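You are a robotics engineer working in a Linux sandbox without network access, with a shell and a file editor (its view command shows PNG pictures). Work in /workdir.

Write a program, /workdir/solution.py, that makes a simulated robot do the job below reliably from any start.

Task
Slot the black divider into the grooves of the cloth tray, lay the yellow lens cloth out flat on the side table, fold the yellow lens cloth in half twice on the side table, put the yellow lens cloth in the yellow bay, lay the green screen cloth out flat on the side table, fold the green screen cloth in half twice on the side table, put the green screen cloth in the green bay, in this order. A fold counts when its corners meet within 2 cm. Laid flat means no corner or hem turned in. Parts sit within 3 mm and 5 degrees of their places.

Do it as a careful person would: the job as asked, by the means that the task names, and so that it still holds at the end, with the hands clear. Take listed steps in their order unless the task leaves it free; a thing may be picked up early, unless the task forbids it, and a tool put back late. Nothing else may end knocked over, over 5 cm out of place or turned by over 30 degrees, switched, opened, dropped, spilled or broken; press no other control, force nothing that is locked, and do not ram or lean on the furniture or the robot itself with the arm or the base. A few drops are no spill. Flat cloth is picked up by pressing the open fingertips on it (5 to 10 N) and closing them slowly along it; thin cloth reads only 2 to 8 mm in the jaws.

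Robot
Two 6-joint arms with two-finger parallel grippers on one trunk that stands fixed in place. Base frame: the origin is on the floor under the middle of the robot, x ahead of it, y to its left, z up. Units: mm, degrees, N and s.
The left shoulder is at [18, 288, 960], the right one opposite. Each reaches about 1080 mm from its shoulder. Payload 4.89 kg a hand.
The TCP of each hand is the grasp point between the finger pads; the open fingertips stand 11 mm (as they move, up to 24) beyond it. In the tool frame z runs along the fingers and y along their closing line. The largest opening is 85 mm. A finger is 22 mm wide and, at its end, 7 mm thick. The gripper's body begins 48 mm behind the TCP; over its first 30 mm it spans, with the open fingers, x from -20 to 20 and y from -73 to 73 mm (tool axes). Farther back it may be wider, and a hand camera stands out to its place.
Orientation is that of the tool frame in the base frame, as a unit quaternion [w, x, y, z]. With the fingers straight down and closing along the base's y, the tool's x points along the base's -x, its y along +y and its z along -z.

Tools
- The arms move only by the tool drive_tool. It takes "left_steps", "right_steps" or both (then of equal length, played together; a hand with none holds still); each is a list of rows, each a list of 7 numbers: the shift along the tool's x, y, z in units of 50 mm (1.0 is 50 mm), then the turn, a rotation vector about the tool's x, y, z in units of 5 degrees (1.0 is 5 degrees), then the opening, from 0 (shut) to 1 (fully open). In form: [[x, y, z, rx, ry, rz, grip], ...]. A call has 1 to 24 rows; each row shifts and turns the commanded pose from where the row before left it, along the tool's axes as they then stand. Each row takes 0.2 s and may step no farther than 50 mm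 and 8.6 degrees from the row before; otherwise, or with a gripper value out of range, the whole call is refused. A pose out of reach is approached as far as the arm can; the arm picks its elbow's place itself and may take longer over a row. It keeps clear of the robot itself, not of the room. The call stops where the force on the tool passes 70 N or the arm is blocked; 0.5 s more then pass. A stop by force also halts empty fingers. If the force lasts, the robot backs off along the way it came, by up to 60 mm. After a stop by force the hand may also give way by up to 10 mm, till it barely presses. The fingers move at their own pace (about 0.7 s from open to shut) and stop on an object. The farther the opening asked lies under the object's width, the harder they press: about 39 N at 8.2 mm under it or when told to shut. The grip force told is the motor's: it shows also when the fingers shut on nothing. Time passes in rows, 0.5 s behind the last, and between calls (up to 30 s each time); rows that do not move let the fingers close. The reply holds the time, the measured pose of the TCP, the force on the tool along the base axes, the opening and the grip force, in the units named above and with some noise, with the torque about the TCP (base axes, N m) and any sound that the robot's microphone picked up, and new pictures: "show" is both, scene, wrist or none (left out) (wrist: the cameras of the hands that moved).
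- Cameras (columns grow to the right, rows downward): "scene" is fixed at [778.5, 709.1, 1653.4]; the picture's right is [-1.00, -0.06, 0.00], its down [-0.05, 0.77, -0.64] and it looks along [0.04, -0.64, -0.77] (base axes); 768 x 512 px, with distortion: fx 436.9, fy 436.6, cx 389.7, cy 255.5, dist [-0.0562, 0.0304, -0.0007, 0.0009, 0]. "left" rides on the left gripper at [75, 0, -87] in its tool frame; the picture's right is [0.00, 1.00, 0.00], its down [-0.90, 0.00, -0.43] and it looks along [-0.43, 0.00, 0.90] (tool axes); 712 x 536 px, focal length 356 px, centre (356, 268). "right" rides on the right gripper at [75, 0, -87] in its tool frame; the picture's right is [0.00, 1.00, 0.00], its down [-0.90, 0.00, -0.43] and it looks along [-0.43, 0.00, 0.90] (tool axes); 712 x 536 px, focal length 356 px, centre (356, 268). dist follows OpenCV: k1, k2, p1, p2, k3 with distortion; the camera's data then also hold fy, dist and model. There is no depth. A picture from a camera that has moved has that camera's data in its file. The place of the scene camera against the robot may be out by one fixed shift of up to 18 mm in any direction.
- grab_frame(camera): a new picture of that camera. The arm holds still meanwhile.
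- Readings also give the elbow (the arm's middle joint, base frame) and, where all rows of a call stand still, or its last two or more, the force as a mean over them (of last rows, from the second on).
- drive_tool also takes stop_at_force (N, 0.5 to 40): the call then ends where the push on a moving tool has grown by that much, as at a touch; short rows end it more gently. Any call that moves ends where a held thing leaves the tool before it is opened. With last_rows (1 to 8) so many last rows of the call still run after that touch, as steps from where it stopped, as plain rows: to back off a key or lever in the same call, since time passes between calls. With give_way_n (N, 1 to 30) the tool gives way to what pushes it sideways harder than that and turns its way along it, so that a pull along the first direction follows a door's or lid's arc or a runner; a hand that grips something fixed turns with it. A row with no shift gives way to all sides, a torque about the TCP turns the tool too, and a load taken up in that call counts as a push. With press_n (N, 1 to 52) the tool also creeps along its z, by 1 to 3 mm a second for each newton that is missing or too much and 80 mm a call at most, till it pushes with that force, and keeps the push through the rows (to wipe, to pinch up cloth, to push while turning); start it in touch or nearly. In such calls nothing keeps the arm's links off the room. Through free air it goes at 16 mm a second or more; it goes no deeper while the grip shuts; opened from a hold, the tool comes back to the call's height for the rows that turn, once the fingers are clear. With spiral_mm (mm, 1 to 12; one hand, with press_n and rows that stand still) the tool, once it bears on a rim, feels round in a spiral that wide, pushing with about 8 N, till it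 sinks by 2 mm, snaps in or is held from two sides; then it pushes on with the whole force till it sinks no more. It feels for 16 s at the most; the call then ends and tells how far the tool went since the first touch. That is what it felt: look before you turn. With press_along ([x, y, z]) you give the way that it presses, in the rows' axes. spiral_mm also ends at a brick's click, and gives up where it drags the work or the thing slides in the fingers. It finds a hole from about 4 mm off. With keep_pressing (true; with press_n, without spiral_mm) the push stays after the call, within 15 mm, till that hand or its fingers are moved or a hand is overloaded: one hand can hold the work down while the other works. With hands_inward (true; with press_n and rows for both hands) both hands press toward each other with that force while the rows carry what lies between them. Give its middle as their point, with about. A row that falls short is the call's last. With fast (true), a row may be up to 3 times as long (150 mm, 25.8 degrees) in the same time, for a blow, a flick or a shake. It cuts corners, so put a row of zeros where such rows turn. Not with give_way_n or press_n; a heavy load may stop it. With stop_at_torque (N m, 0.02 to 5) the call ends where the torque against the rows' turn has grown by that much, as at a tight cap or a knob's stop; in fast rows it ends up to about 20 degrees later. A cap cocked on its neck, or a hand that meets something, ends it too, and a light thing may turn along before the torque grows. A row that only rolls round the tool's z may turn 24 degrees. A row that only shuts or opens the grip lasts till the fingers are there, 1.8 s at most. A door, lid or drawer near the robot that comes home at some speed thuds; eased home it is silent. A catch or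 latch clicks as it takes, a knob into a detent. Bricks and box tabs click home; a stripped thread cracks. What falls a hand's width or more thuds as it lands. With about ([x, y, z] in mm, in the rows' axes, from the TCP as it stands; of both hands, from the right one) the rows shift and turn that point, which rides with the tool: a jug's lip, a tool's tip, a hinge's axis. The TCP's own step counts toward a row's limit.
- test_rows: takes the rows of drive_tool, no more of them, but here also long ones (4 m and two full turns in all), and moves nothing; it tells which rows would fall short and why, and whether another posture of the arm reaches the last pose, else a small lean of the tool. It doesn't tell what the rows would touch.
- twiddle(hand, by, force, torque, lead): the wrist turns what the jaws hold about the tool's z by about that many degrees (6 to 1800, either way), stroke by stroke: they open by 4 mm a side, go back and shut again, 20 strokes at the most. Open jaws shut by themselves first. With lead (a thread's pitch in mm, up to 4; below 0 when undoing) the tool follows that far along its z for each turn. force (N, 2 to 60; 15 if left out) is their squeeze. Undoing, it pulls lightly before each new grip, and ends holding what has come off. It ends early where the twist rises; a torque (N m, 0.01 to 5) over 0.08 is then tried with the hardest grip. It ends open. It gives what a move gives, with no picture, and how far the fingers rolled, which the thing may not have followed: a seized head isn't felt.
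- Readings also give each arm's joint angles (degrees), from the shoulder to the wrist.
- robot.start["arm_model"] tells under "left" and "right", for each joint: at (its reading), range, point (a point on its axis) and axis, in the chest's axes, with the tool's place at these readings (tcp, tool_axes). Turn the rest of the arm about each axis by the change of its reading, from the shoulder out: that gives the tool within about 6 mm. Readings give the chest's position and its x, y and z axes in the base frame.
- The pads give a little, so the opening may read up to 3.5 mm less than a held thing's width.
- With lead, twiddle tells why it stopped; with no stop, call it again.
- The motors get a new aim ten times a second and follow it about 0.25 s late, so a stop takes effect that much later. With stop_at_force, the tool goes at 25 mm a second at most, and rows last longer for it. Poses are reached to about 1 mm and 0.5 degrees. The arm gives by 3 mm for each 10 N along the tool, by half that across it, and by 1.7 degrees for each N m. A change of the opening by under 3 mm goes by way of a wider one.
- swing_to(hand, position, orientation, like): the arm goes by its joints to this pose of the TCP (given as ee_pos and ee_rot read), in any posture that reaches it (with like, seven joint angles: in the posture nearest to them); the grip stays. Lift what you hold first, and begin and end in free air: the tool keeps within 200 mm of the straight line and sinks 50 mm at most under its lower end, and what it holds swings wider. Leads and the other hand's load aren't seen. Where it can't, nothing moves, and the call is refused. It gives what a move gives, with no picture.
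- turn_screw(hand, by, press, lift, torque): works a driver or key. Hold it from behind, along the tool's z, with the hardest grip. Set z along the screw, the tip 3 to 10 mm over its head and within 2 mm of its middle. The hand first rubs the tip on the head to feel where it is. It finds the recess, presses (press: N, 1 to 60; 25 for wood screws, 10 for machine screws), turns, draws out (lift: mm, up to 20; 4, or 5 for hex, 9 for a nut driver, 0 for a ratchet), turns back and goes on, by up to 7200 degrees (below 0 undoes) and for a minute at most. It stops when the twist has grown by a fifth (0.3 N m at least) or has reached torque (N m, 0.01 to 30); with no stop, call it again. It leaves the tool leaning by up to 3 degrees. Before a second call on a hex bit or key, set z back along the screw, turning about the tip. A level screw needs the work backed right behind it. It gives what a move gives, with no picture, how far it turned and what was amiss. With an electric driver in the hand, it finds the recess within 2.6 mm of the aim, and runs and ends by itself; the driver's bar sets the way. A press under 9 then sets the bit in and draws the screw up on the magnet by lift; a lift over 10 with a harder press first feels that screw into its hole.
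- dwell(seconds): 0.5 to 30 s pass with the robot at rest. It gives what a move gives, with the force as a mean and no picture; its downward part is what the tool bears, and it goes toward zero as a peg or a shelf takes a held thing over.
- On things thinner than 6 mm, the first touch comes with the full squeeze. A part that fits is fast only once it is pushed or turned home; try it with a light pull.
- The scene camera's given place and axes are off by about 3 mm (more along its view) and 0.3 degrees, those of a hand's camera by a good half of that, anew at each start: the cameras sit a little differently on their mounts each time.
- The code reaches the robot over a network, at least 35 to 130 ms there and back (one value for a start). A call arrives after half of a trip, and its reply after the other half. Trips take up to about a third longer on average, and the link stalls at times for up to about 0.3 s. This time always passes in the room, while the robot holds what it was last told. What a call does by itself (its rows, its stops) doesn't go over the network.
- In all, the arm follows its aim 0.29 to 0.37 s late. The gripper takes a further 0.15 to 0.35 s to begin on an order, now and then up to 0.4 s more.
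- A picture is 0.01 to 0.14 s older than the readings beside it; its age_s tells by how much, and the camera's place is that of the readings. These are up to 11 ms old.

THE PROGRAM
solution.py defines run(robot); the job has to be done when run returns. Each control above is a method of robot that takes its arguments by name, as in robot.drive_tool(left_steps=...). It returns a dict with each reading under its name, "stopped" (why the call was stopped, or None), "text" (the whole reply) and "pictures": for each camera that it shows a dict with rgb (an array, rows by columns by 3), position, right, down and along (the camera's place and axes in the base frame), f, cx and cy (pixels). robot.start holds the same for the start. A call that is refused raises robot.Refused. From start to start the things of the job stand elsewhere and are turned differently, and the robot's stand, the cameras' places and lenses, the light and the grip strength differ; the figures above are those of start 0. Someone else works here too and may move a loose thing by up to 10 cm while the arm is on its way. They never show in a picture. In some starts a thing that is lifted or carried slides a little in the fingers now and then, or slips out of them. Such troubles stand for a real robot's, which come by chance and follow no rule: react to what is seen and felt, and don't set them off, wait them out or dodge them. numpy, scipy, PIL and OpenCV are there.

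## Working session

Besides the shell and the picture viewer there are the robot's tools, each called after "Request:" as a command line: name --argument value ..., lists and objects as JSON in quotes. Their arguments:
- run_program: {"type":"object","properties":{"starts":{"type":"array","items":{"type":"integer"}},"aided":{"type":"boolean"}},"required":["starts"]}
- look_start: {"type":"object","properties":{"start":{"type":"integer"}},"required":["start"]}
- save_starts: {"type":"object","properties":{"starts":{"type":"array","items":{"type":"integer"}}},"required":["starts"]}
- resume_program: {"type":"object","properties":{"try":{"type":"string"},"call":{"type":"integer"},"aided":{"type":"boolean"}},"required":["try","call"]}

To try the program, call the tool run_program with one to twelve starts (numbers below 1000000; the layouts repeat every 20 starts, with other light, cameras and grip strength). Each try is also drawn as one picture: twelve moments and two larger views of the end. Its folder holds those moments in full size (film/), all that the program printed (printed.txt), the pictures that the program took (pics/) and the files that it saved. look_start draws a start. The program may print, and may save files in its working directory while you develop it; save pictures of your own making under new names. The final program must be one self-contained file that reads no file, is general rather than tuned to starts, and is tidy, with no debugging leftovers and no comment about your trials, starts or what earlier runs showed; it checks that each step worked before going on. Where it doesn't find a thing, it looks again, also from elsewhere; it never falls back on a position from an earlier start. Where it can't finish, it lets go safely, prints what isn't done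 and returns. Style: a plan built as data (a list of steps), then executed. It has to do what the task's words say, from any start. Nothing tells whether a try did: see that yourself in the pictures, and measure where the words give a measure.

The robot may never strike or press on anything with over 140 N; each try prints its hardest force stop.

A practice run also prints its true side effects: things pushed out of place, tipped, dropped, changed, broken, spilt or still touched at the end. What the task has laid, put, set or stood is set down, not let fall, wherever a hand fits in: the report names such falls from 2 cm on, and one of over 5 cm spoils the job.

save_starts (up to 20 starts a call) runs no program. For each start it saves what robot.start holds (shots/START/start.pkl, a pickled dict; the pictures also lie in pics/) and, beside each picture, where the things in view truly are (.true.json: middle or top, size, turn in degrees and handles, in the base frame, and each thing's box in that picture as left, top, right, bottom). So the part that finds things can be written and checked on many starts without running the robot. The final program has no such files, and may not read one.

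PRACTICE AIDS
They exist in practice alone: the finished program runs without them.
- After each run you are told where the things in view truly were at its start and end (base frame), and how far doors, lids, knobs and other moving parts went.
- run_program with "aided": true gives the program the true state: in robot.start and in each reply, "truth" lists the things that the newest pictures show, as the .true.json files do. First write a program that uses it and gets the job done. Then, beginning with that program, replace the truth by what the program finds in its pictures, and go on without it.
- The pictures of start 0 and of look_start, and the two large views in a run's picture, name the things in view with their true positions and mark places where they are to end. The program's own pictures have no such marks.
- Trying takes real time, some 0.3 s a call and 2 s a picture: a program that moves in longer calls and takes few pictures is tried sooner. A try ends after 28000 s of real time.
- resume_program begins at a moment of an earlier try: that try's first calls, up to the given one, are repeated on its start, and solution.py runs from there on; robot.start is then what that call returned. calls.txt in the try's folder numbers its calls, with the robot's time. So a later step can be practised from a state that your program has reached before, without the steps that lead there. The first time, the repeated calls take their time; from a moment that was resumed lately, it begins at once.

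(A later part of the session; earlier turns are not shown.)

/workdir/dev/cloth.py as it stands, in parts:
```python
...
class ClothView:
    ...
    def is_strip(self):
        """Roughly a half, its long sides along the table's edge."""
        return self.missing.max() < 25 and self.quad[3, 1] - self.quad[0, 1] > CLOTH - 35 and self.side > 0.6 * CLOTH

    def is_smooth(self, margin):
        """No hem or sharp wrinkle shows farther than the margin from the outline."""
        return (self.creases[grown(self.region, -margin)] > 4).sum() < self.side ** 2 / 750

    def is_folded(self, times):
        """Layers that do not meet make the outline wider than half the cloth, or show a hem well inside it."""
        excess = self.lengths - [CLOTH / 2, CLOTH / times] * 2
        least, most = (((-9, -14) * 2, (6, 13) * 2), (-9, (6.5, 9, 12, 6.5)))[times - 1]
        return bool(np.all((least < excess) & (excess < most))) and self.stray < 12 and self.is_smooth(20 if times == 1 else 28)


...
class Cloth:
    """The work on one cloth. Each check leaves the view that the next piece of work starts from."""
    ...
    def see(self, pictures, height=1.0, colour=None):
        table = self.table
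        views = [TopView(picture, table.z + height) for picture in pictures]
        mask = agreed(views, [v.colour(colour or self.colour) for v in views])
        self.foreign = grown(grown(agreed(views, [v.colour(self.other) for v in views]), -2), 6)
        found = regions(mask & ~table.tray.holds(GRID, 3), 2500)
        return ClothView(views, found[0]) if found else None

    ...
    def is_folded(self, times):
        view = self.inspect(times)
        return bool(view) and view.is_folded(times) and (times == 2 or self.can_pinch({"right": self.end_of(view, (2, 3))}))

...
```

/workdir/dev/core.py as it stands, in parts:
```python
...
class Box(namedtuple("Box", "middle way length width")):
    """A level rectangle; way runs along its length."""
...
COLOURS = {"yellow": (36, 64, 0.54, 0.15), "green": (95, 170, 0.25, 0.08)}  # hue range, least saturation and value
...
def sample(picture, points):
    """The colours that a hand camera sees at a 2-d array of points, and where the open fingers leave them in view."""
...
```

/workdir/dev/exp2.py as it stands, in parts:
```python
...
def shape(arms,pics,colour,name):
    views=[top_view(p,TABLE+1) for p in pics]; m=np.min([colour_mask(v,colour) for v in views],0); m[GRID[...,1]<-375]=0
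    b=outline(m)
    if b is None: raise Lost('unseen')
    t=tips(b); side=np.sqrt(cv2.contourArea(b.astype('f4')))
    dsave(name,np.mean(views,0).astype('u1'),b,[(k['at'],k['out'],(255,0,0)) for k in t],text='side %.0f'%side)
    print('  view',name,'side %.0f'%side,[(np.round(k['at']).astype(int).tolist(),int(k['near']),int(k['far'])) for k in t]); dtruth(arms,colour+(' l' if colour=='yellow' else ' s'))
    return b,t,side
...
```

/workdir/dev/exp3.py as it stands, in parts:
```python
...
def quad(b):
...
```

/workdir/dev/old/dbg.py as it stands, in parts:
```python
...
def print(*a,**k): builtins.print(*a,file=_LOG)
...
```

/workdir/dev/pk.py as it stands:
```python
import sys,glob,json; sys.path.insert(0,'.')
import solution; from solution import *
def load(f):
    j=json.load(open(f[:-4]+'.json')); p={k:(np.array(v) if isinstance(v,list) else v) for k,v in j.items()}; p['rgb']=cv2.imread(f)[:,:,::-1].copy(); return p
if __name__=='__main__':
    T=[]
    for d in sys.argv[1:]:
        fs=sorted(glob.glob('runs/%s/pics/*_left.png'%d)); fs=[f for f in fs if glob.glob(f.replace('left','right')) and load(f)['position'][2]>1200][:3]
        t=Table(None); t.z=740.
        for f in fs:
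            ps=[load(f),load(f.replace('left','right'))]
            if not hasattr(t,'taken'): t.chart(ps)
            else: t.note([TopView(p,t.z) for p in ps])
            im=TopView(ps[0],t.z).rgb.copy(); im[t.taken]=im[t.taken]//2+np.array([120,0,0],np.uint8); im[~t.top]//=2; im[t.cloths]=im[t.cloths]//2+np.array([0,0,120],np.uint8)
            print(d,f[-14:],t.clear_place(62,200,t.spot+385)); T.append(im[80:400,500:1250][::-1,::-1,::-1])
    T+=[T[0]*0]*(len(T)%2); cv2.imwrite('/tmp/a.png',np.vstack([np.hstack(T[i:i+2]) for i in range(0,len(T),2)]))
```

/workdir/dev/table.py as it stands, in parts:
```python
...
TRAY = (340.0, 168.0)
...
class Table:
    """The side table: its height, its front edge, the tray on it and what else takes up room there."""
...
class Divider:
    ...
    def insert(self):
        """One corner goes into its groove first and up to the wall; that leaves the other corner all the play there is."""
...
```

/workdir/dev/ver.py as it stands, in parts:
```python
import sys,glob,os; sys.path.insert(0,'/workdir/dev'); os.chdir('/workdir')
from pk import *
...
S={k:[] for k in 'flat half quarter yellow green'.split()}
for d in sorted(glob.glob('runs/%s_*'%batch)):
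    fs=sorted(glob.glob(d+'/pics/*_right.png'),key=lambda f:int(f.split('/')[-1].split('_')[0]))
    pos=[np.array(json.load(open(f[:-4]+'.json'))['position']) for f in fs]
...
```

View /tmp/z.png

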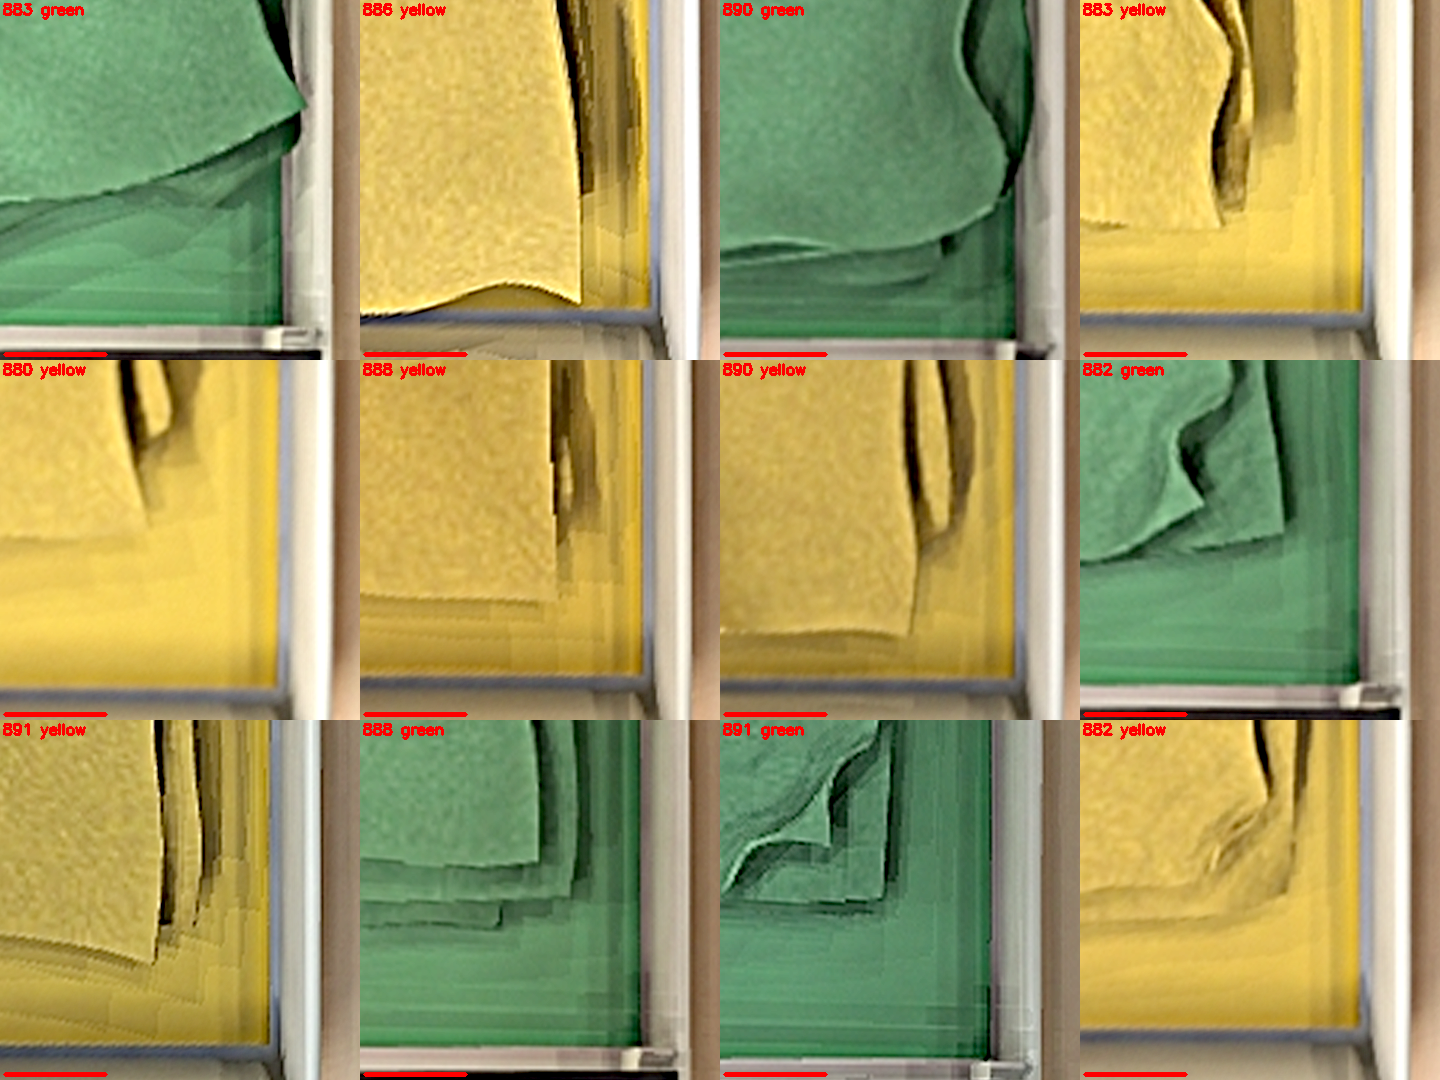

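View /tmp/v_flat.png

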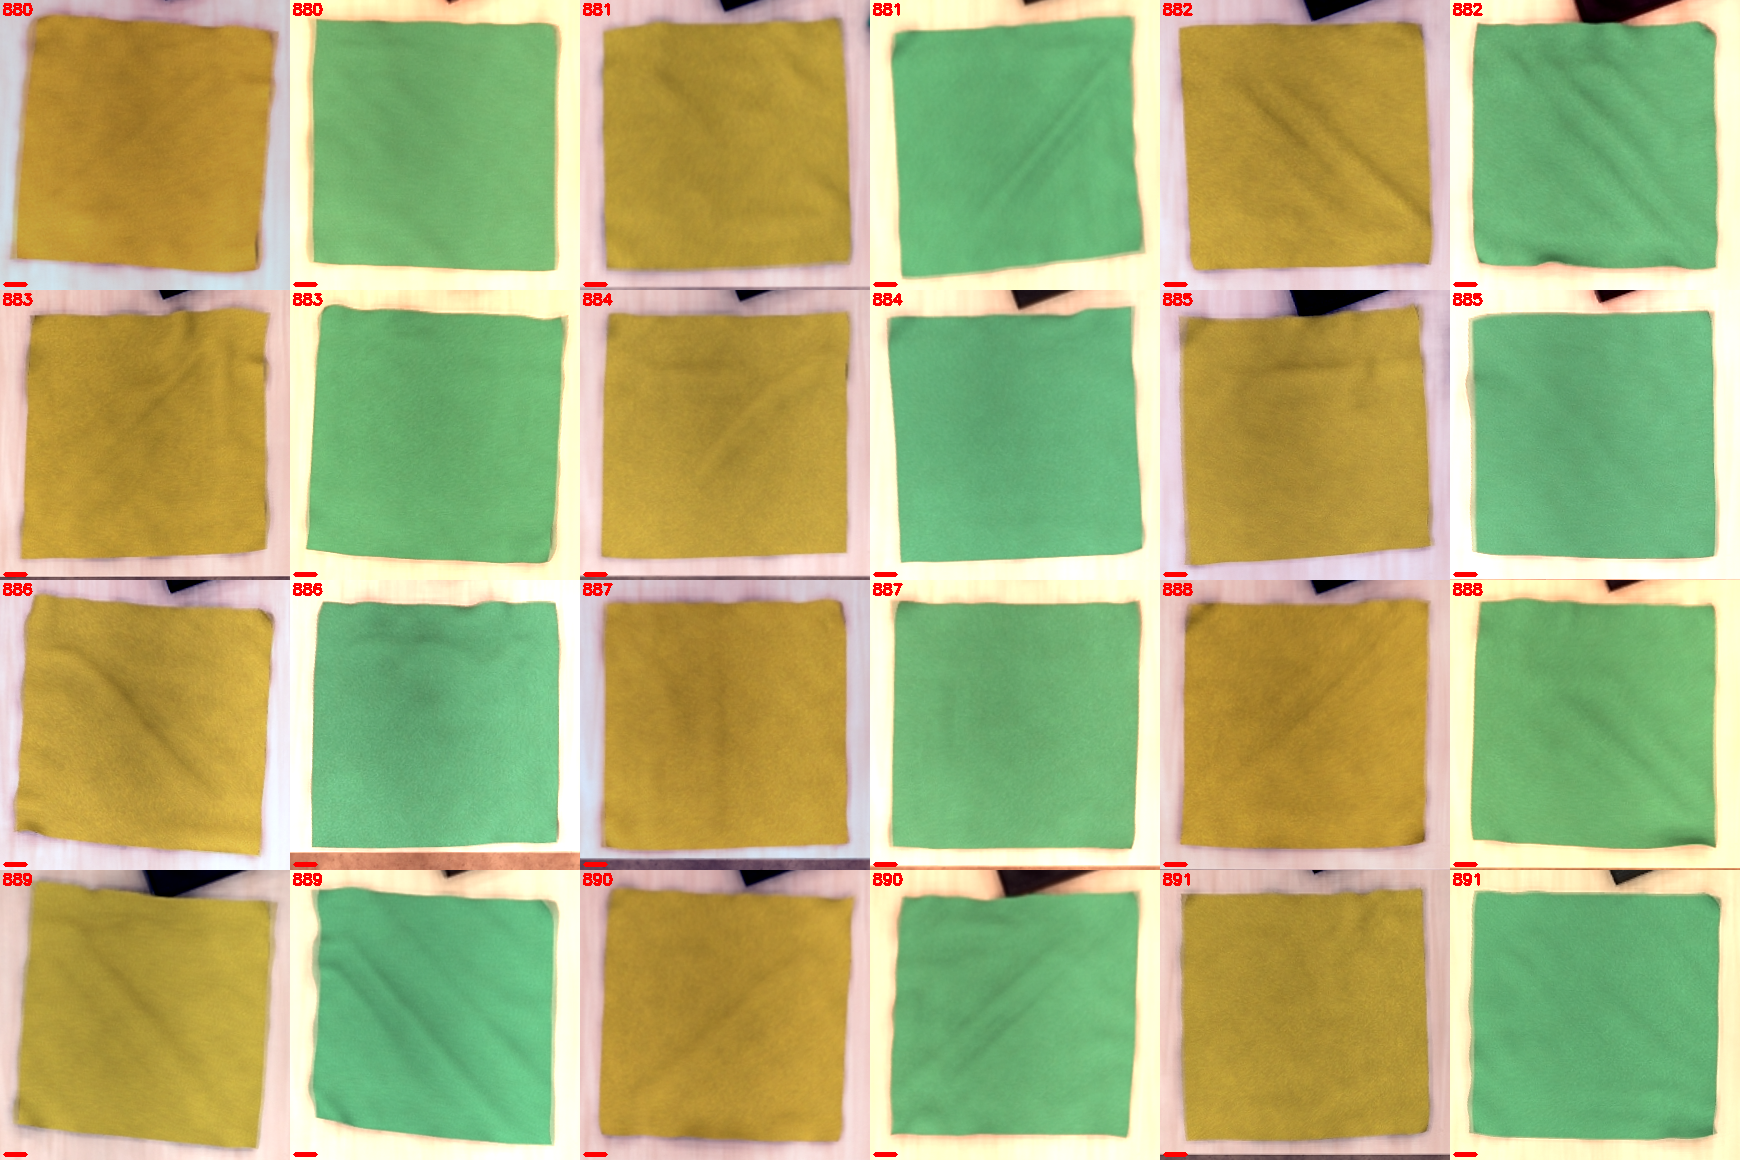

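View /tmp/v_quarter0.png

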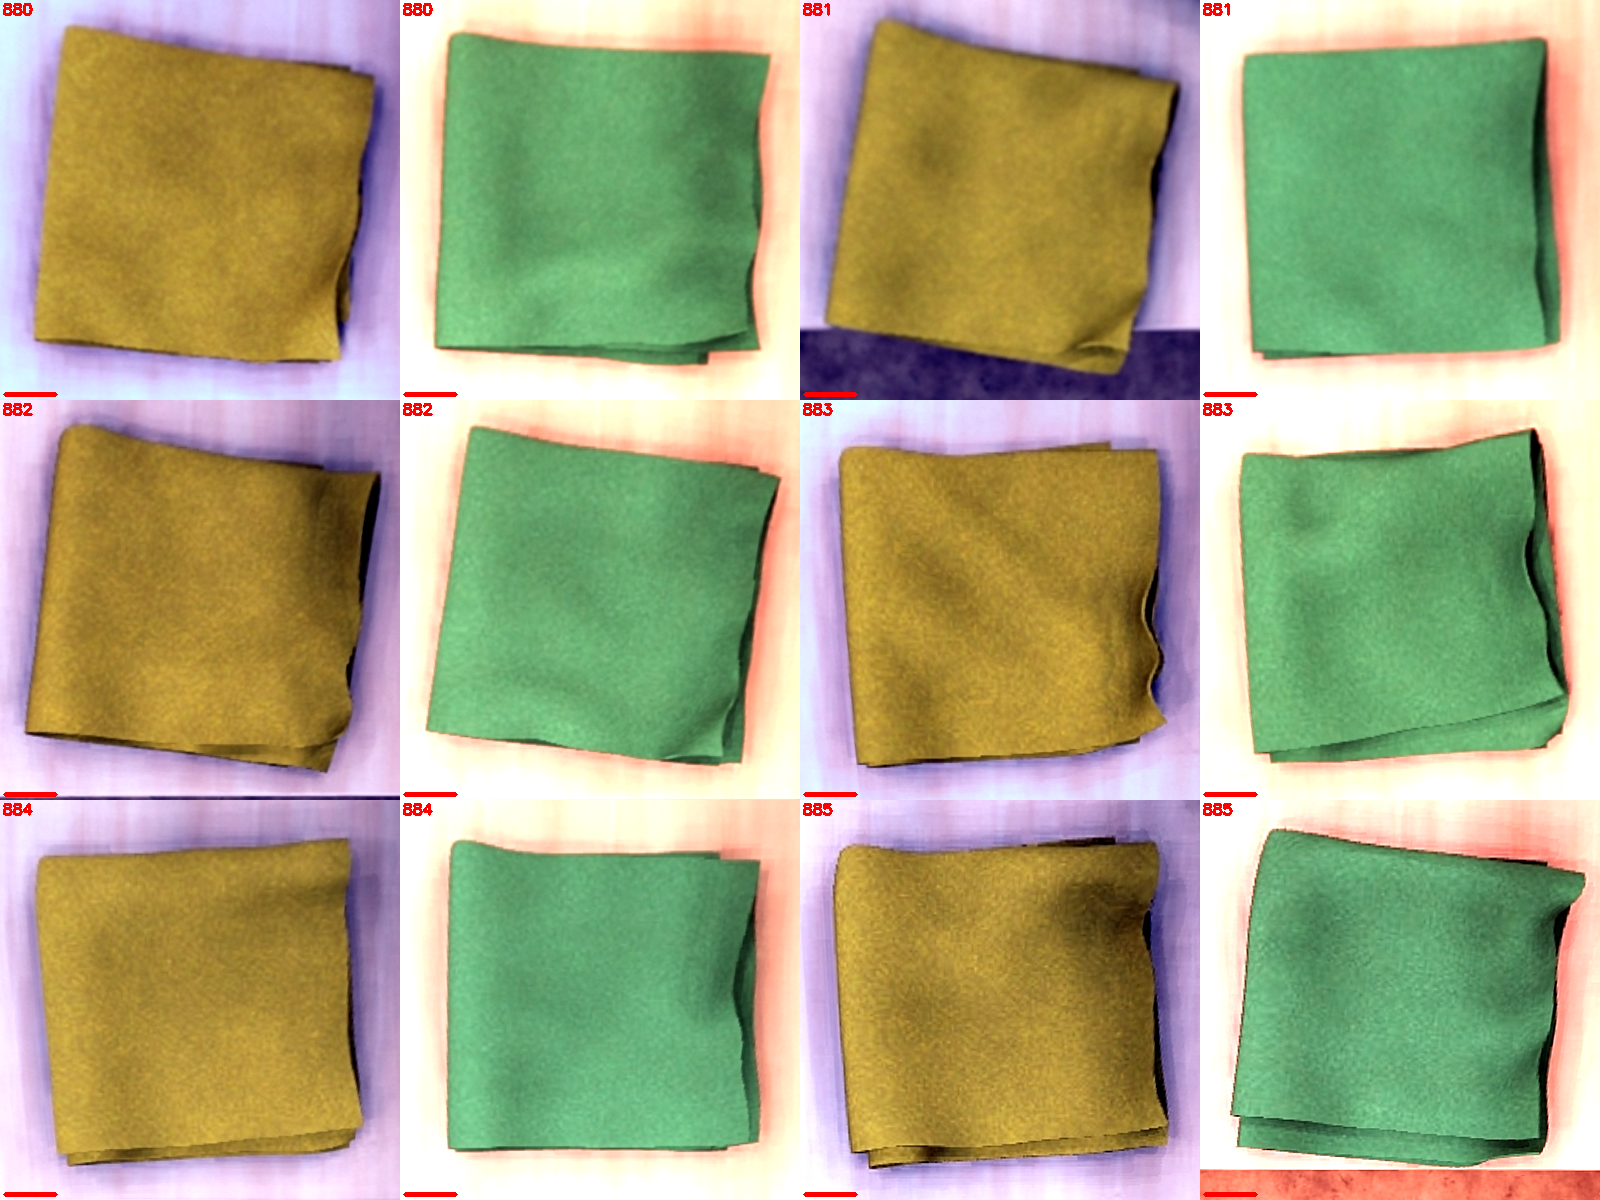

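View /tmp/v_quarter1.png

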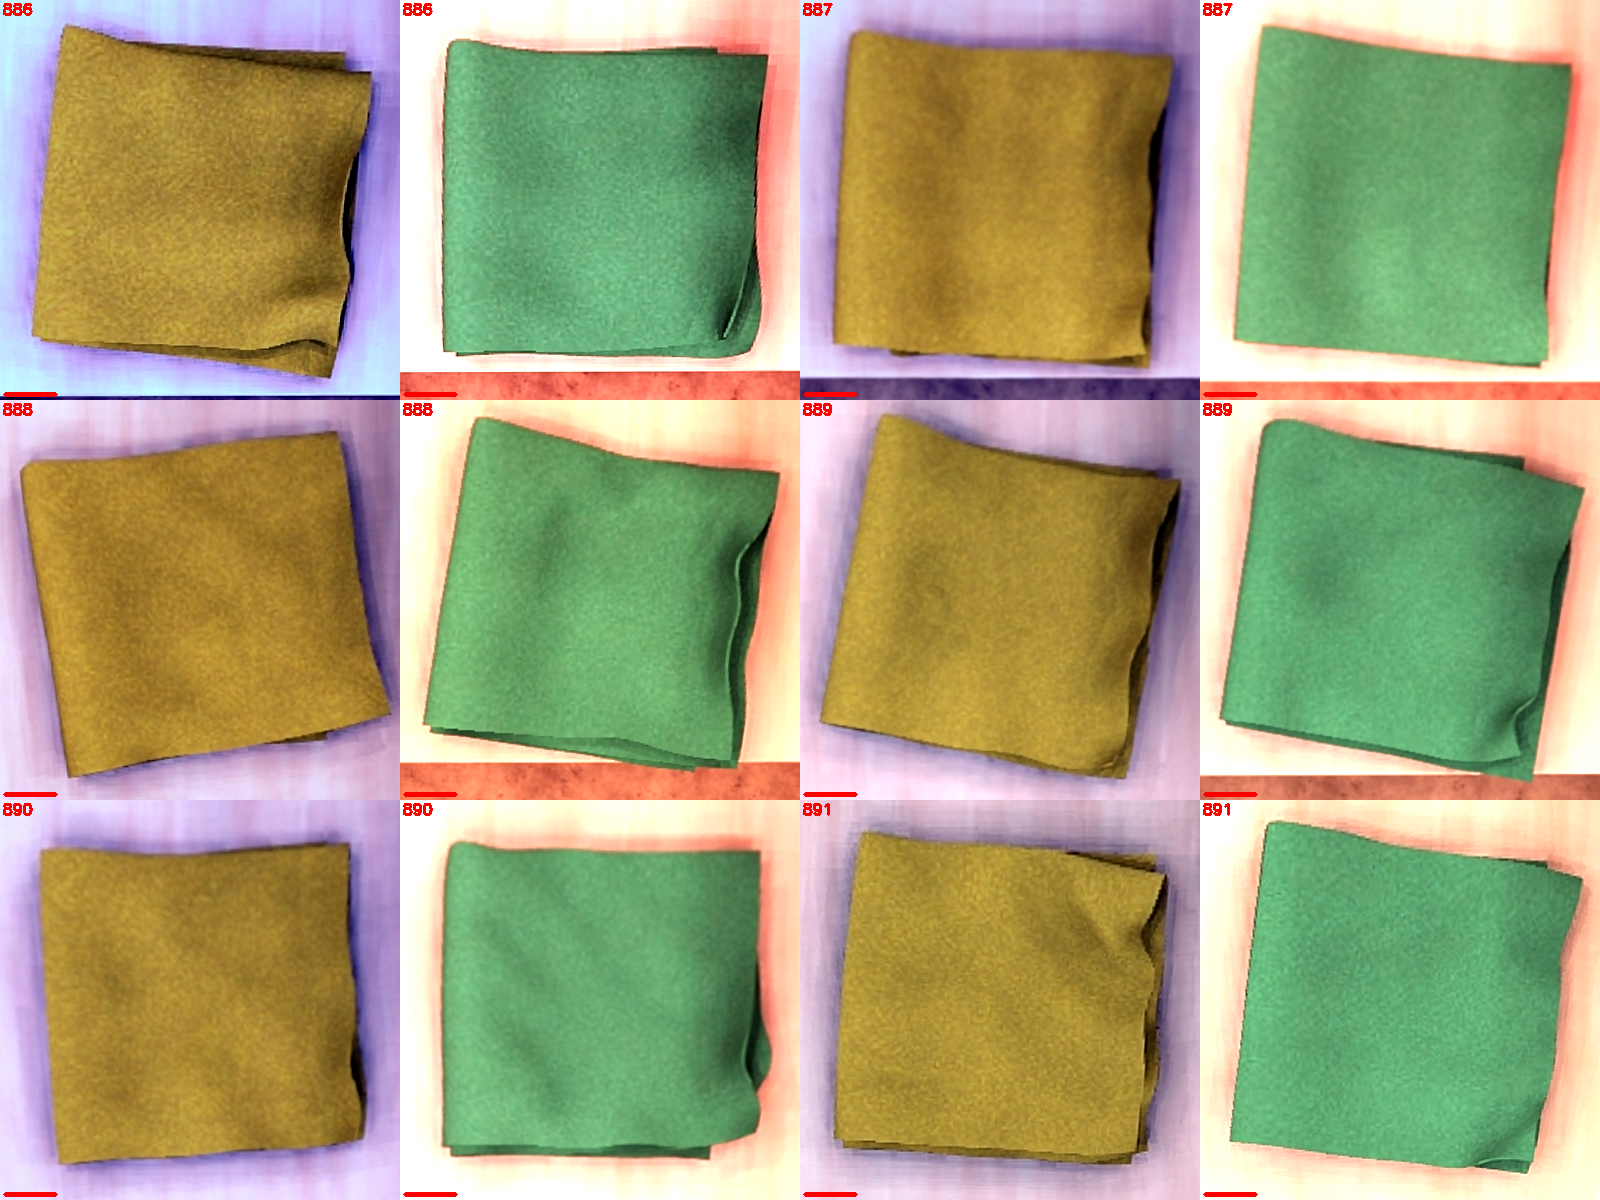

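```bash
cd /workdir; cat > dev/q33.py <<'E'
import sys,glob,os,pickle; sys.path.insert(0,'/workdir/dev'); os.chdir('/workdir')
from pk import *
batch=sys.argv[1]
def top(p,mid,half,z,res):
    sx=np.arange(-half[0],half[0],res); sy=np.arange(-half[1],half[1],res)
    P=np.stack(np.meshgrid(mid[0]-sx,mid[1]-sy,indexing='ij'),-1)
    return sample(p,np.dstack([P,np.full(P.shape[:2],z)]))[0].astype(np.float32)
T=[];R=[]
num=lambda f:int(f.split('/')[-1].split('_')[0])
for d in sorted(glob.glob('runs/%s_*'%batch)):
    fs=sorted(glob.glob(d+'/pics/*_right.png'),key=num)
    pos=[np.array(json.load(open(f[:-4]+'.json'))['position']) for f in fs]
    t=Table(None); t.z=740.; t.edge=610.; t.tray=Box(np.array([820.,-458]),np.array([1.,0]),*TRAY)
    ins=lambda k:abs(pos[k][2]-1010)<4 and abs(pos[k][0]-634)<6
    for k in range(len(fs)-1):
        if not(abs(pos[k][2]-1040)<34 and ins(k+1) and abs(pos[k+1][1]+122)<10 and num(fs[k+1])-num(fs[k])==10): continue
        col,h=next(((col,v) for col in COLOURS for v in [Cloth(t,col).see([load(fs[k])],3.5)] if v and v.is_strip()),(None,None))
        if not h: continue
        c=Cloth(t,col); j=k+1; last=-9; step=0
        while j<len(fs) and ins(j) and abs(pos[j][1]+122)<10:
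            if num(fs[j])-last>2:
                p=load(fs[j]); q=c.see([p],7)
                stow=any(abs(pos[i][1]+507)<15 for i in (j+1,j+2) if i<len(fs) and num(fs[i])-num(fs[j])<=2)
                print(d[-3:],col[0],num(fs[j]),step,'ok' if q.is_folded(2) else '--','stow' if stow else '    ','half',h.lengths.round(),'q',q.lengths.round(),'tips',(q.tips[:2]-h.tips[:2]).round().ravel(),'quad',(q.quad[:2]-h.quad[:2]).round().ravel(),'sm',int(q.is_smooth(18)),int(q.is_smooth(28)),round(q.stray))
                R.append((d,col,fs[k],fs[j],step))
                res=.55; mid=q.middle; im=top(p,mid,(80,80),746,res); m=im[100:190,100:190].mean((0,1))
                im=np.clip((im-m)*1.8+m*min(1.6,170/m.max()),0,255).astype(np.uint8)[:,:,::-1].copy()
                for tip in h.tips[:2]: cv2.circle(im,(int((mid[1]+80-tip[1])/res),int((mid[0]+80-tip[0])/res)),3,(0,0,255),1)
                cv2.putText(im,'%s/%d.%d %s'%(d[-3:],num(fs[j]),step,'ok' if q.is_folded(2) else '--'),(2,12),0,.45,(0,0,255),1); T.append(im)
                step+=1
            last=num(fs[j]); j+=1
pickle.dump(R,open('/tmp/q%s.pkl'%batch,'wb'))
for n in range(0,len(T),24):
    U=T[n:n+24]; U+=[U[0]*0]*(-len(U)%6); cv2.imwrite('/tmp/q%d.png'%(n//24),np.vstack([np.hstack(U[i:i+6]) for i in range(0,len(U),6)]))
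print(len(T))
E
time python dev/q33.py 033
```

```text
880 y 243 0 ok      half [126. 248. 123. 245.] q [127. 121. 131. 122.] tips [-6.  2. -3. -3.] quad [-6.  0. -6. -2.] sm 0 1 4
880 y 248 1 ok      half [126. 248. 123. 245.] q [128. 123. 130. 123.] tips [-6.  2. -6. -7.] quad [-8. -1. -7. -7.] sm 0 1 5
880 y 253 2 ok      half [126. 248. 123. 245.] q [128. 123. 130. 123.] tips [ -6.   1.  -5. -10.] quad [ -8.  -2.  -7. -10.] sm 0 1 5
880 y 839 0 ok stow half [126. 249. 125. 250.] q [125. 126. 125. 123.] tips [ 2. -1. -0. -7.] quad [-2. -5. -3. -7.] sm 1 1 4
880 y 1015 0 ok stow half [125. 251. 127. 245.] q [122. 126. 129. 123.] tips [-0. -5.  0. -5.] quad [-1. -4. -4. -5.] sm 1 1 4
881 y 181 0 ok      half [118. 243. 122. 246.] q [121. 122. 120. 121.] tips [ -6. -22.  -5. -33.] quad [ -9. -27.  -7. -31.] sm 0 1 5
882 g 606 0 ok stow half [117. 246. 120. 242.] q [118. 121. 119. 123.] tips [-1. -5. -2. -7.] quad [-1. -3. -0. -7.] sm 1 1 2
884 g 279 0 ok stow half [116. 245. 120. 241.] q [117. 120. 117. 123.] tips [  1. -10.  -7. -14.] quad [ -2. -12.  -1. -14.] sm 1 1 5
885 y 142 0 ok stow half [125. 252. 122. 249.] q [124. 126. 122. 126.] tips [  1. -11.  -4. -10.] quad [ -1. -10.  -1.  -9.] sm 1 1 5
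885 g 228 0 ok stow half [125. 247. 125. 247.] q [121. 123. 127. 124.] tips [  1. -15.  -3. -14.] quad [  2. -12.  -3. -14.] sm 1 1 7
886 y 179 0 --      half [123. 248. 121. 238.] q [137. 121. 127. 123.] tips [-10.  -2.   3.  -9.] quad [-14.  -4.  -1.  -9.] sm 0 1 5
886 y 185 1 --      half [123. 248. 121. 238.] q [137. 121. 126. 123.] tips [-10.  -5.   3. -10.] quad [-14.  -9.  -0. -11.] sm 0 1 5
886 y 190 2 --      half [123. 248. 121. 238.] q [138. 120. 125. 124.] tips [ -9.  -8.   4. -10.] quad [-13. -10.   1. -10.] sm 0 1 5
886 y 1015 0 --      half [117. 247. 122. 245.] q [116. 122. 123. 133.] tips [  4. -25.   3. -23.] quad [  3. -25.   1. -18.] sm 1 1 5
886 y 1020 1 --      half [117. 247. 122. 245.] q [118. 126. 123. 131.] tips [  1. -32.   2. -32.] quad [  1. -32.   2. -30.] sm 1 1 3
886 y 1025 2 --      half [117. 247. 122. 245.] q [118. 125. 123. 131.] tips [  3. -37.   4. -33.] quad [  3. -36.   3. -32.] sm 1 1 3
887 y 154 0 --      half [126. 250. 125. 246.] q [130. 127. 129. 122.] tips [-8. -1. -6. -8.] quad [-7. -2. -4. -8.] sm 1 1 5
887 y 160 1 --      half [126. 250. 125. 246.] q [130. 128. 128. 122.] tips [ -7.  -8.  -8. -10.] quad [ -7.  -8.  -4. -11.] sm 1 1 5
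887 y 165 2 --      half [126. 250. 125. 246.] q [130. 128. 128. 123.] tips [-7. -6. -8. -8.] quad [ -7.  -6.  -4. -10.] sm 1 1 4
888 y 402 0 ok stow half [121. 252. 120. 247.] q [119. 128. 123. 127.] tips [  5. -15.  -1.  -5.] quad [  3. -16.  -0.  -6.] sm 1 1 3
889 y 243 0 --      half [118. 246. 123. 246.] q [119. 123. 119. 131.] tips [  1.  -5.  -5. -16.] quad [ -7. -16.  -6. -14.] sm 1 1 10
889 y 249 1 --      half [118. 246. 123. 246.] q [120. 126. 120. 131.] tips [ -1. -17.  -9. -26.] quad [-10. -25.  -8. -25.] sm 1 1 9
889 y 254 2 --      half [118. 246. 123. 246.] q [120. 139. 123. 132.] tips [ -6. -36. -20. -50.] quad [-20. -36. -20. -49.] sm 1 1 12
889 y 322 0 --      half [120. 244. 123. 248.] q [116. 120. 121. 140.] tips [ -8. -49. -10. -49.] quad [ -5. -47.  -9. -50.] sm 0 0 12
890 y 207 0 ok stow half [120. 247. 120. 241.] q [117. 118. 121. 121.] tips [ 2. -8. -1. -4.] quad [ -1. -10.  -4.  -4.] sm 1 1 3
890 g 565 0 --      half [120. 244. 121. 244.] q [120. 116. 118. 132.] tips [ -1. -22. -13. -52.] quad [ -4. -24.  -8. -54.] sm 0 0 8
890 g 1517 0 ok stow half [124. 241. 115. 244.] q [120. 124. 121. 126.] tips [  5.  -8.  -7. -14.] quad [ -4. -10.  -8. -15.] sm 1 1 7
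891 y 371 0 --      half [123. 247. 121. 256.] q [120. 123. 123. 132.] tips [  5. -11.  -2.  -1.] quad [ 1. -4. -2. -1.] sm 1 1 6
891 y 376 1 --      half [123. 247. 121. 256.] q [122. 124. 124. 133.] tips [-1. -9. -0. -8.] quad [-1. -8. -2. -7.] sm 1 1 6
891 y 381 2 --      half [123. 247. 121. 256.] q [123. 123. 123. 130.] tips [-3. -9. -0. -6.] quad [-2. -5. -2. -6.] sm 1 1 5
30
real	0m4.875s
user	0m4.638s
sys	0m0.463s
```

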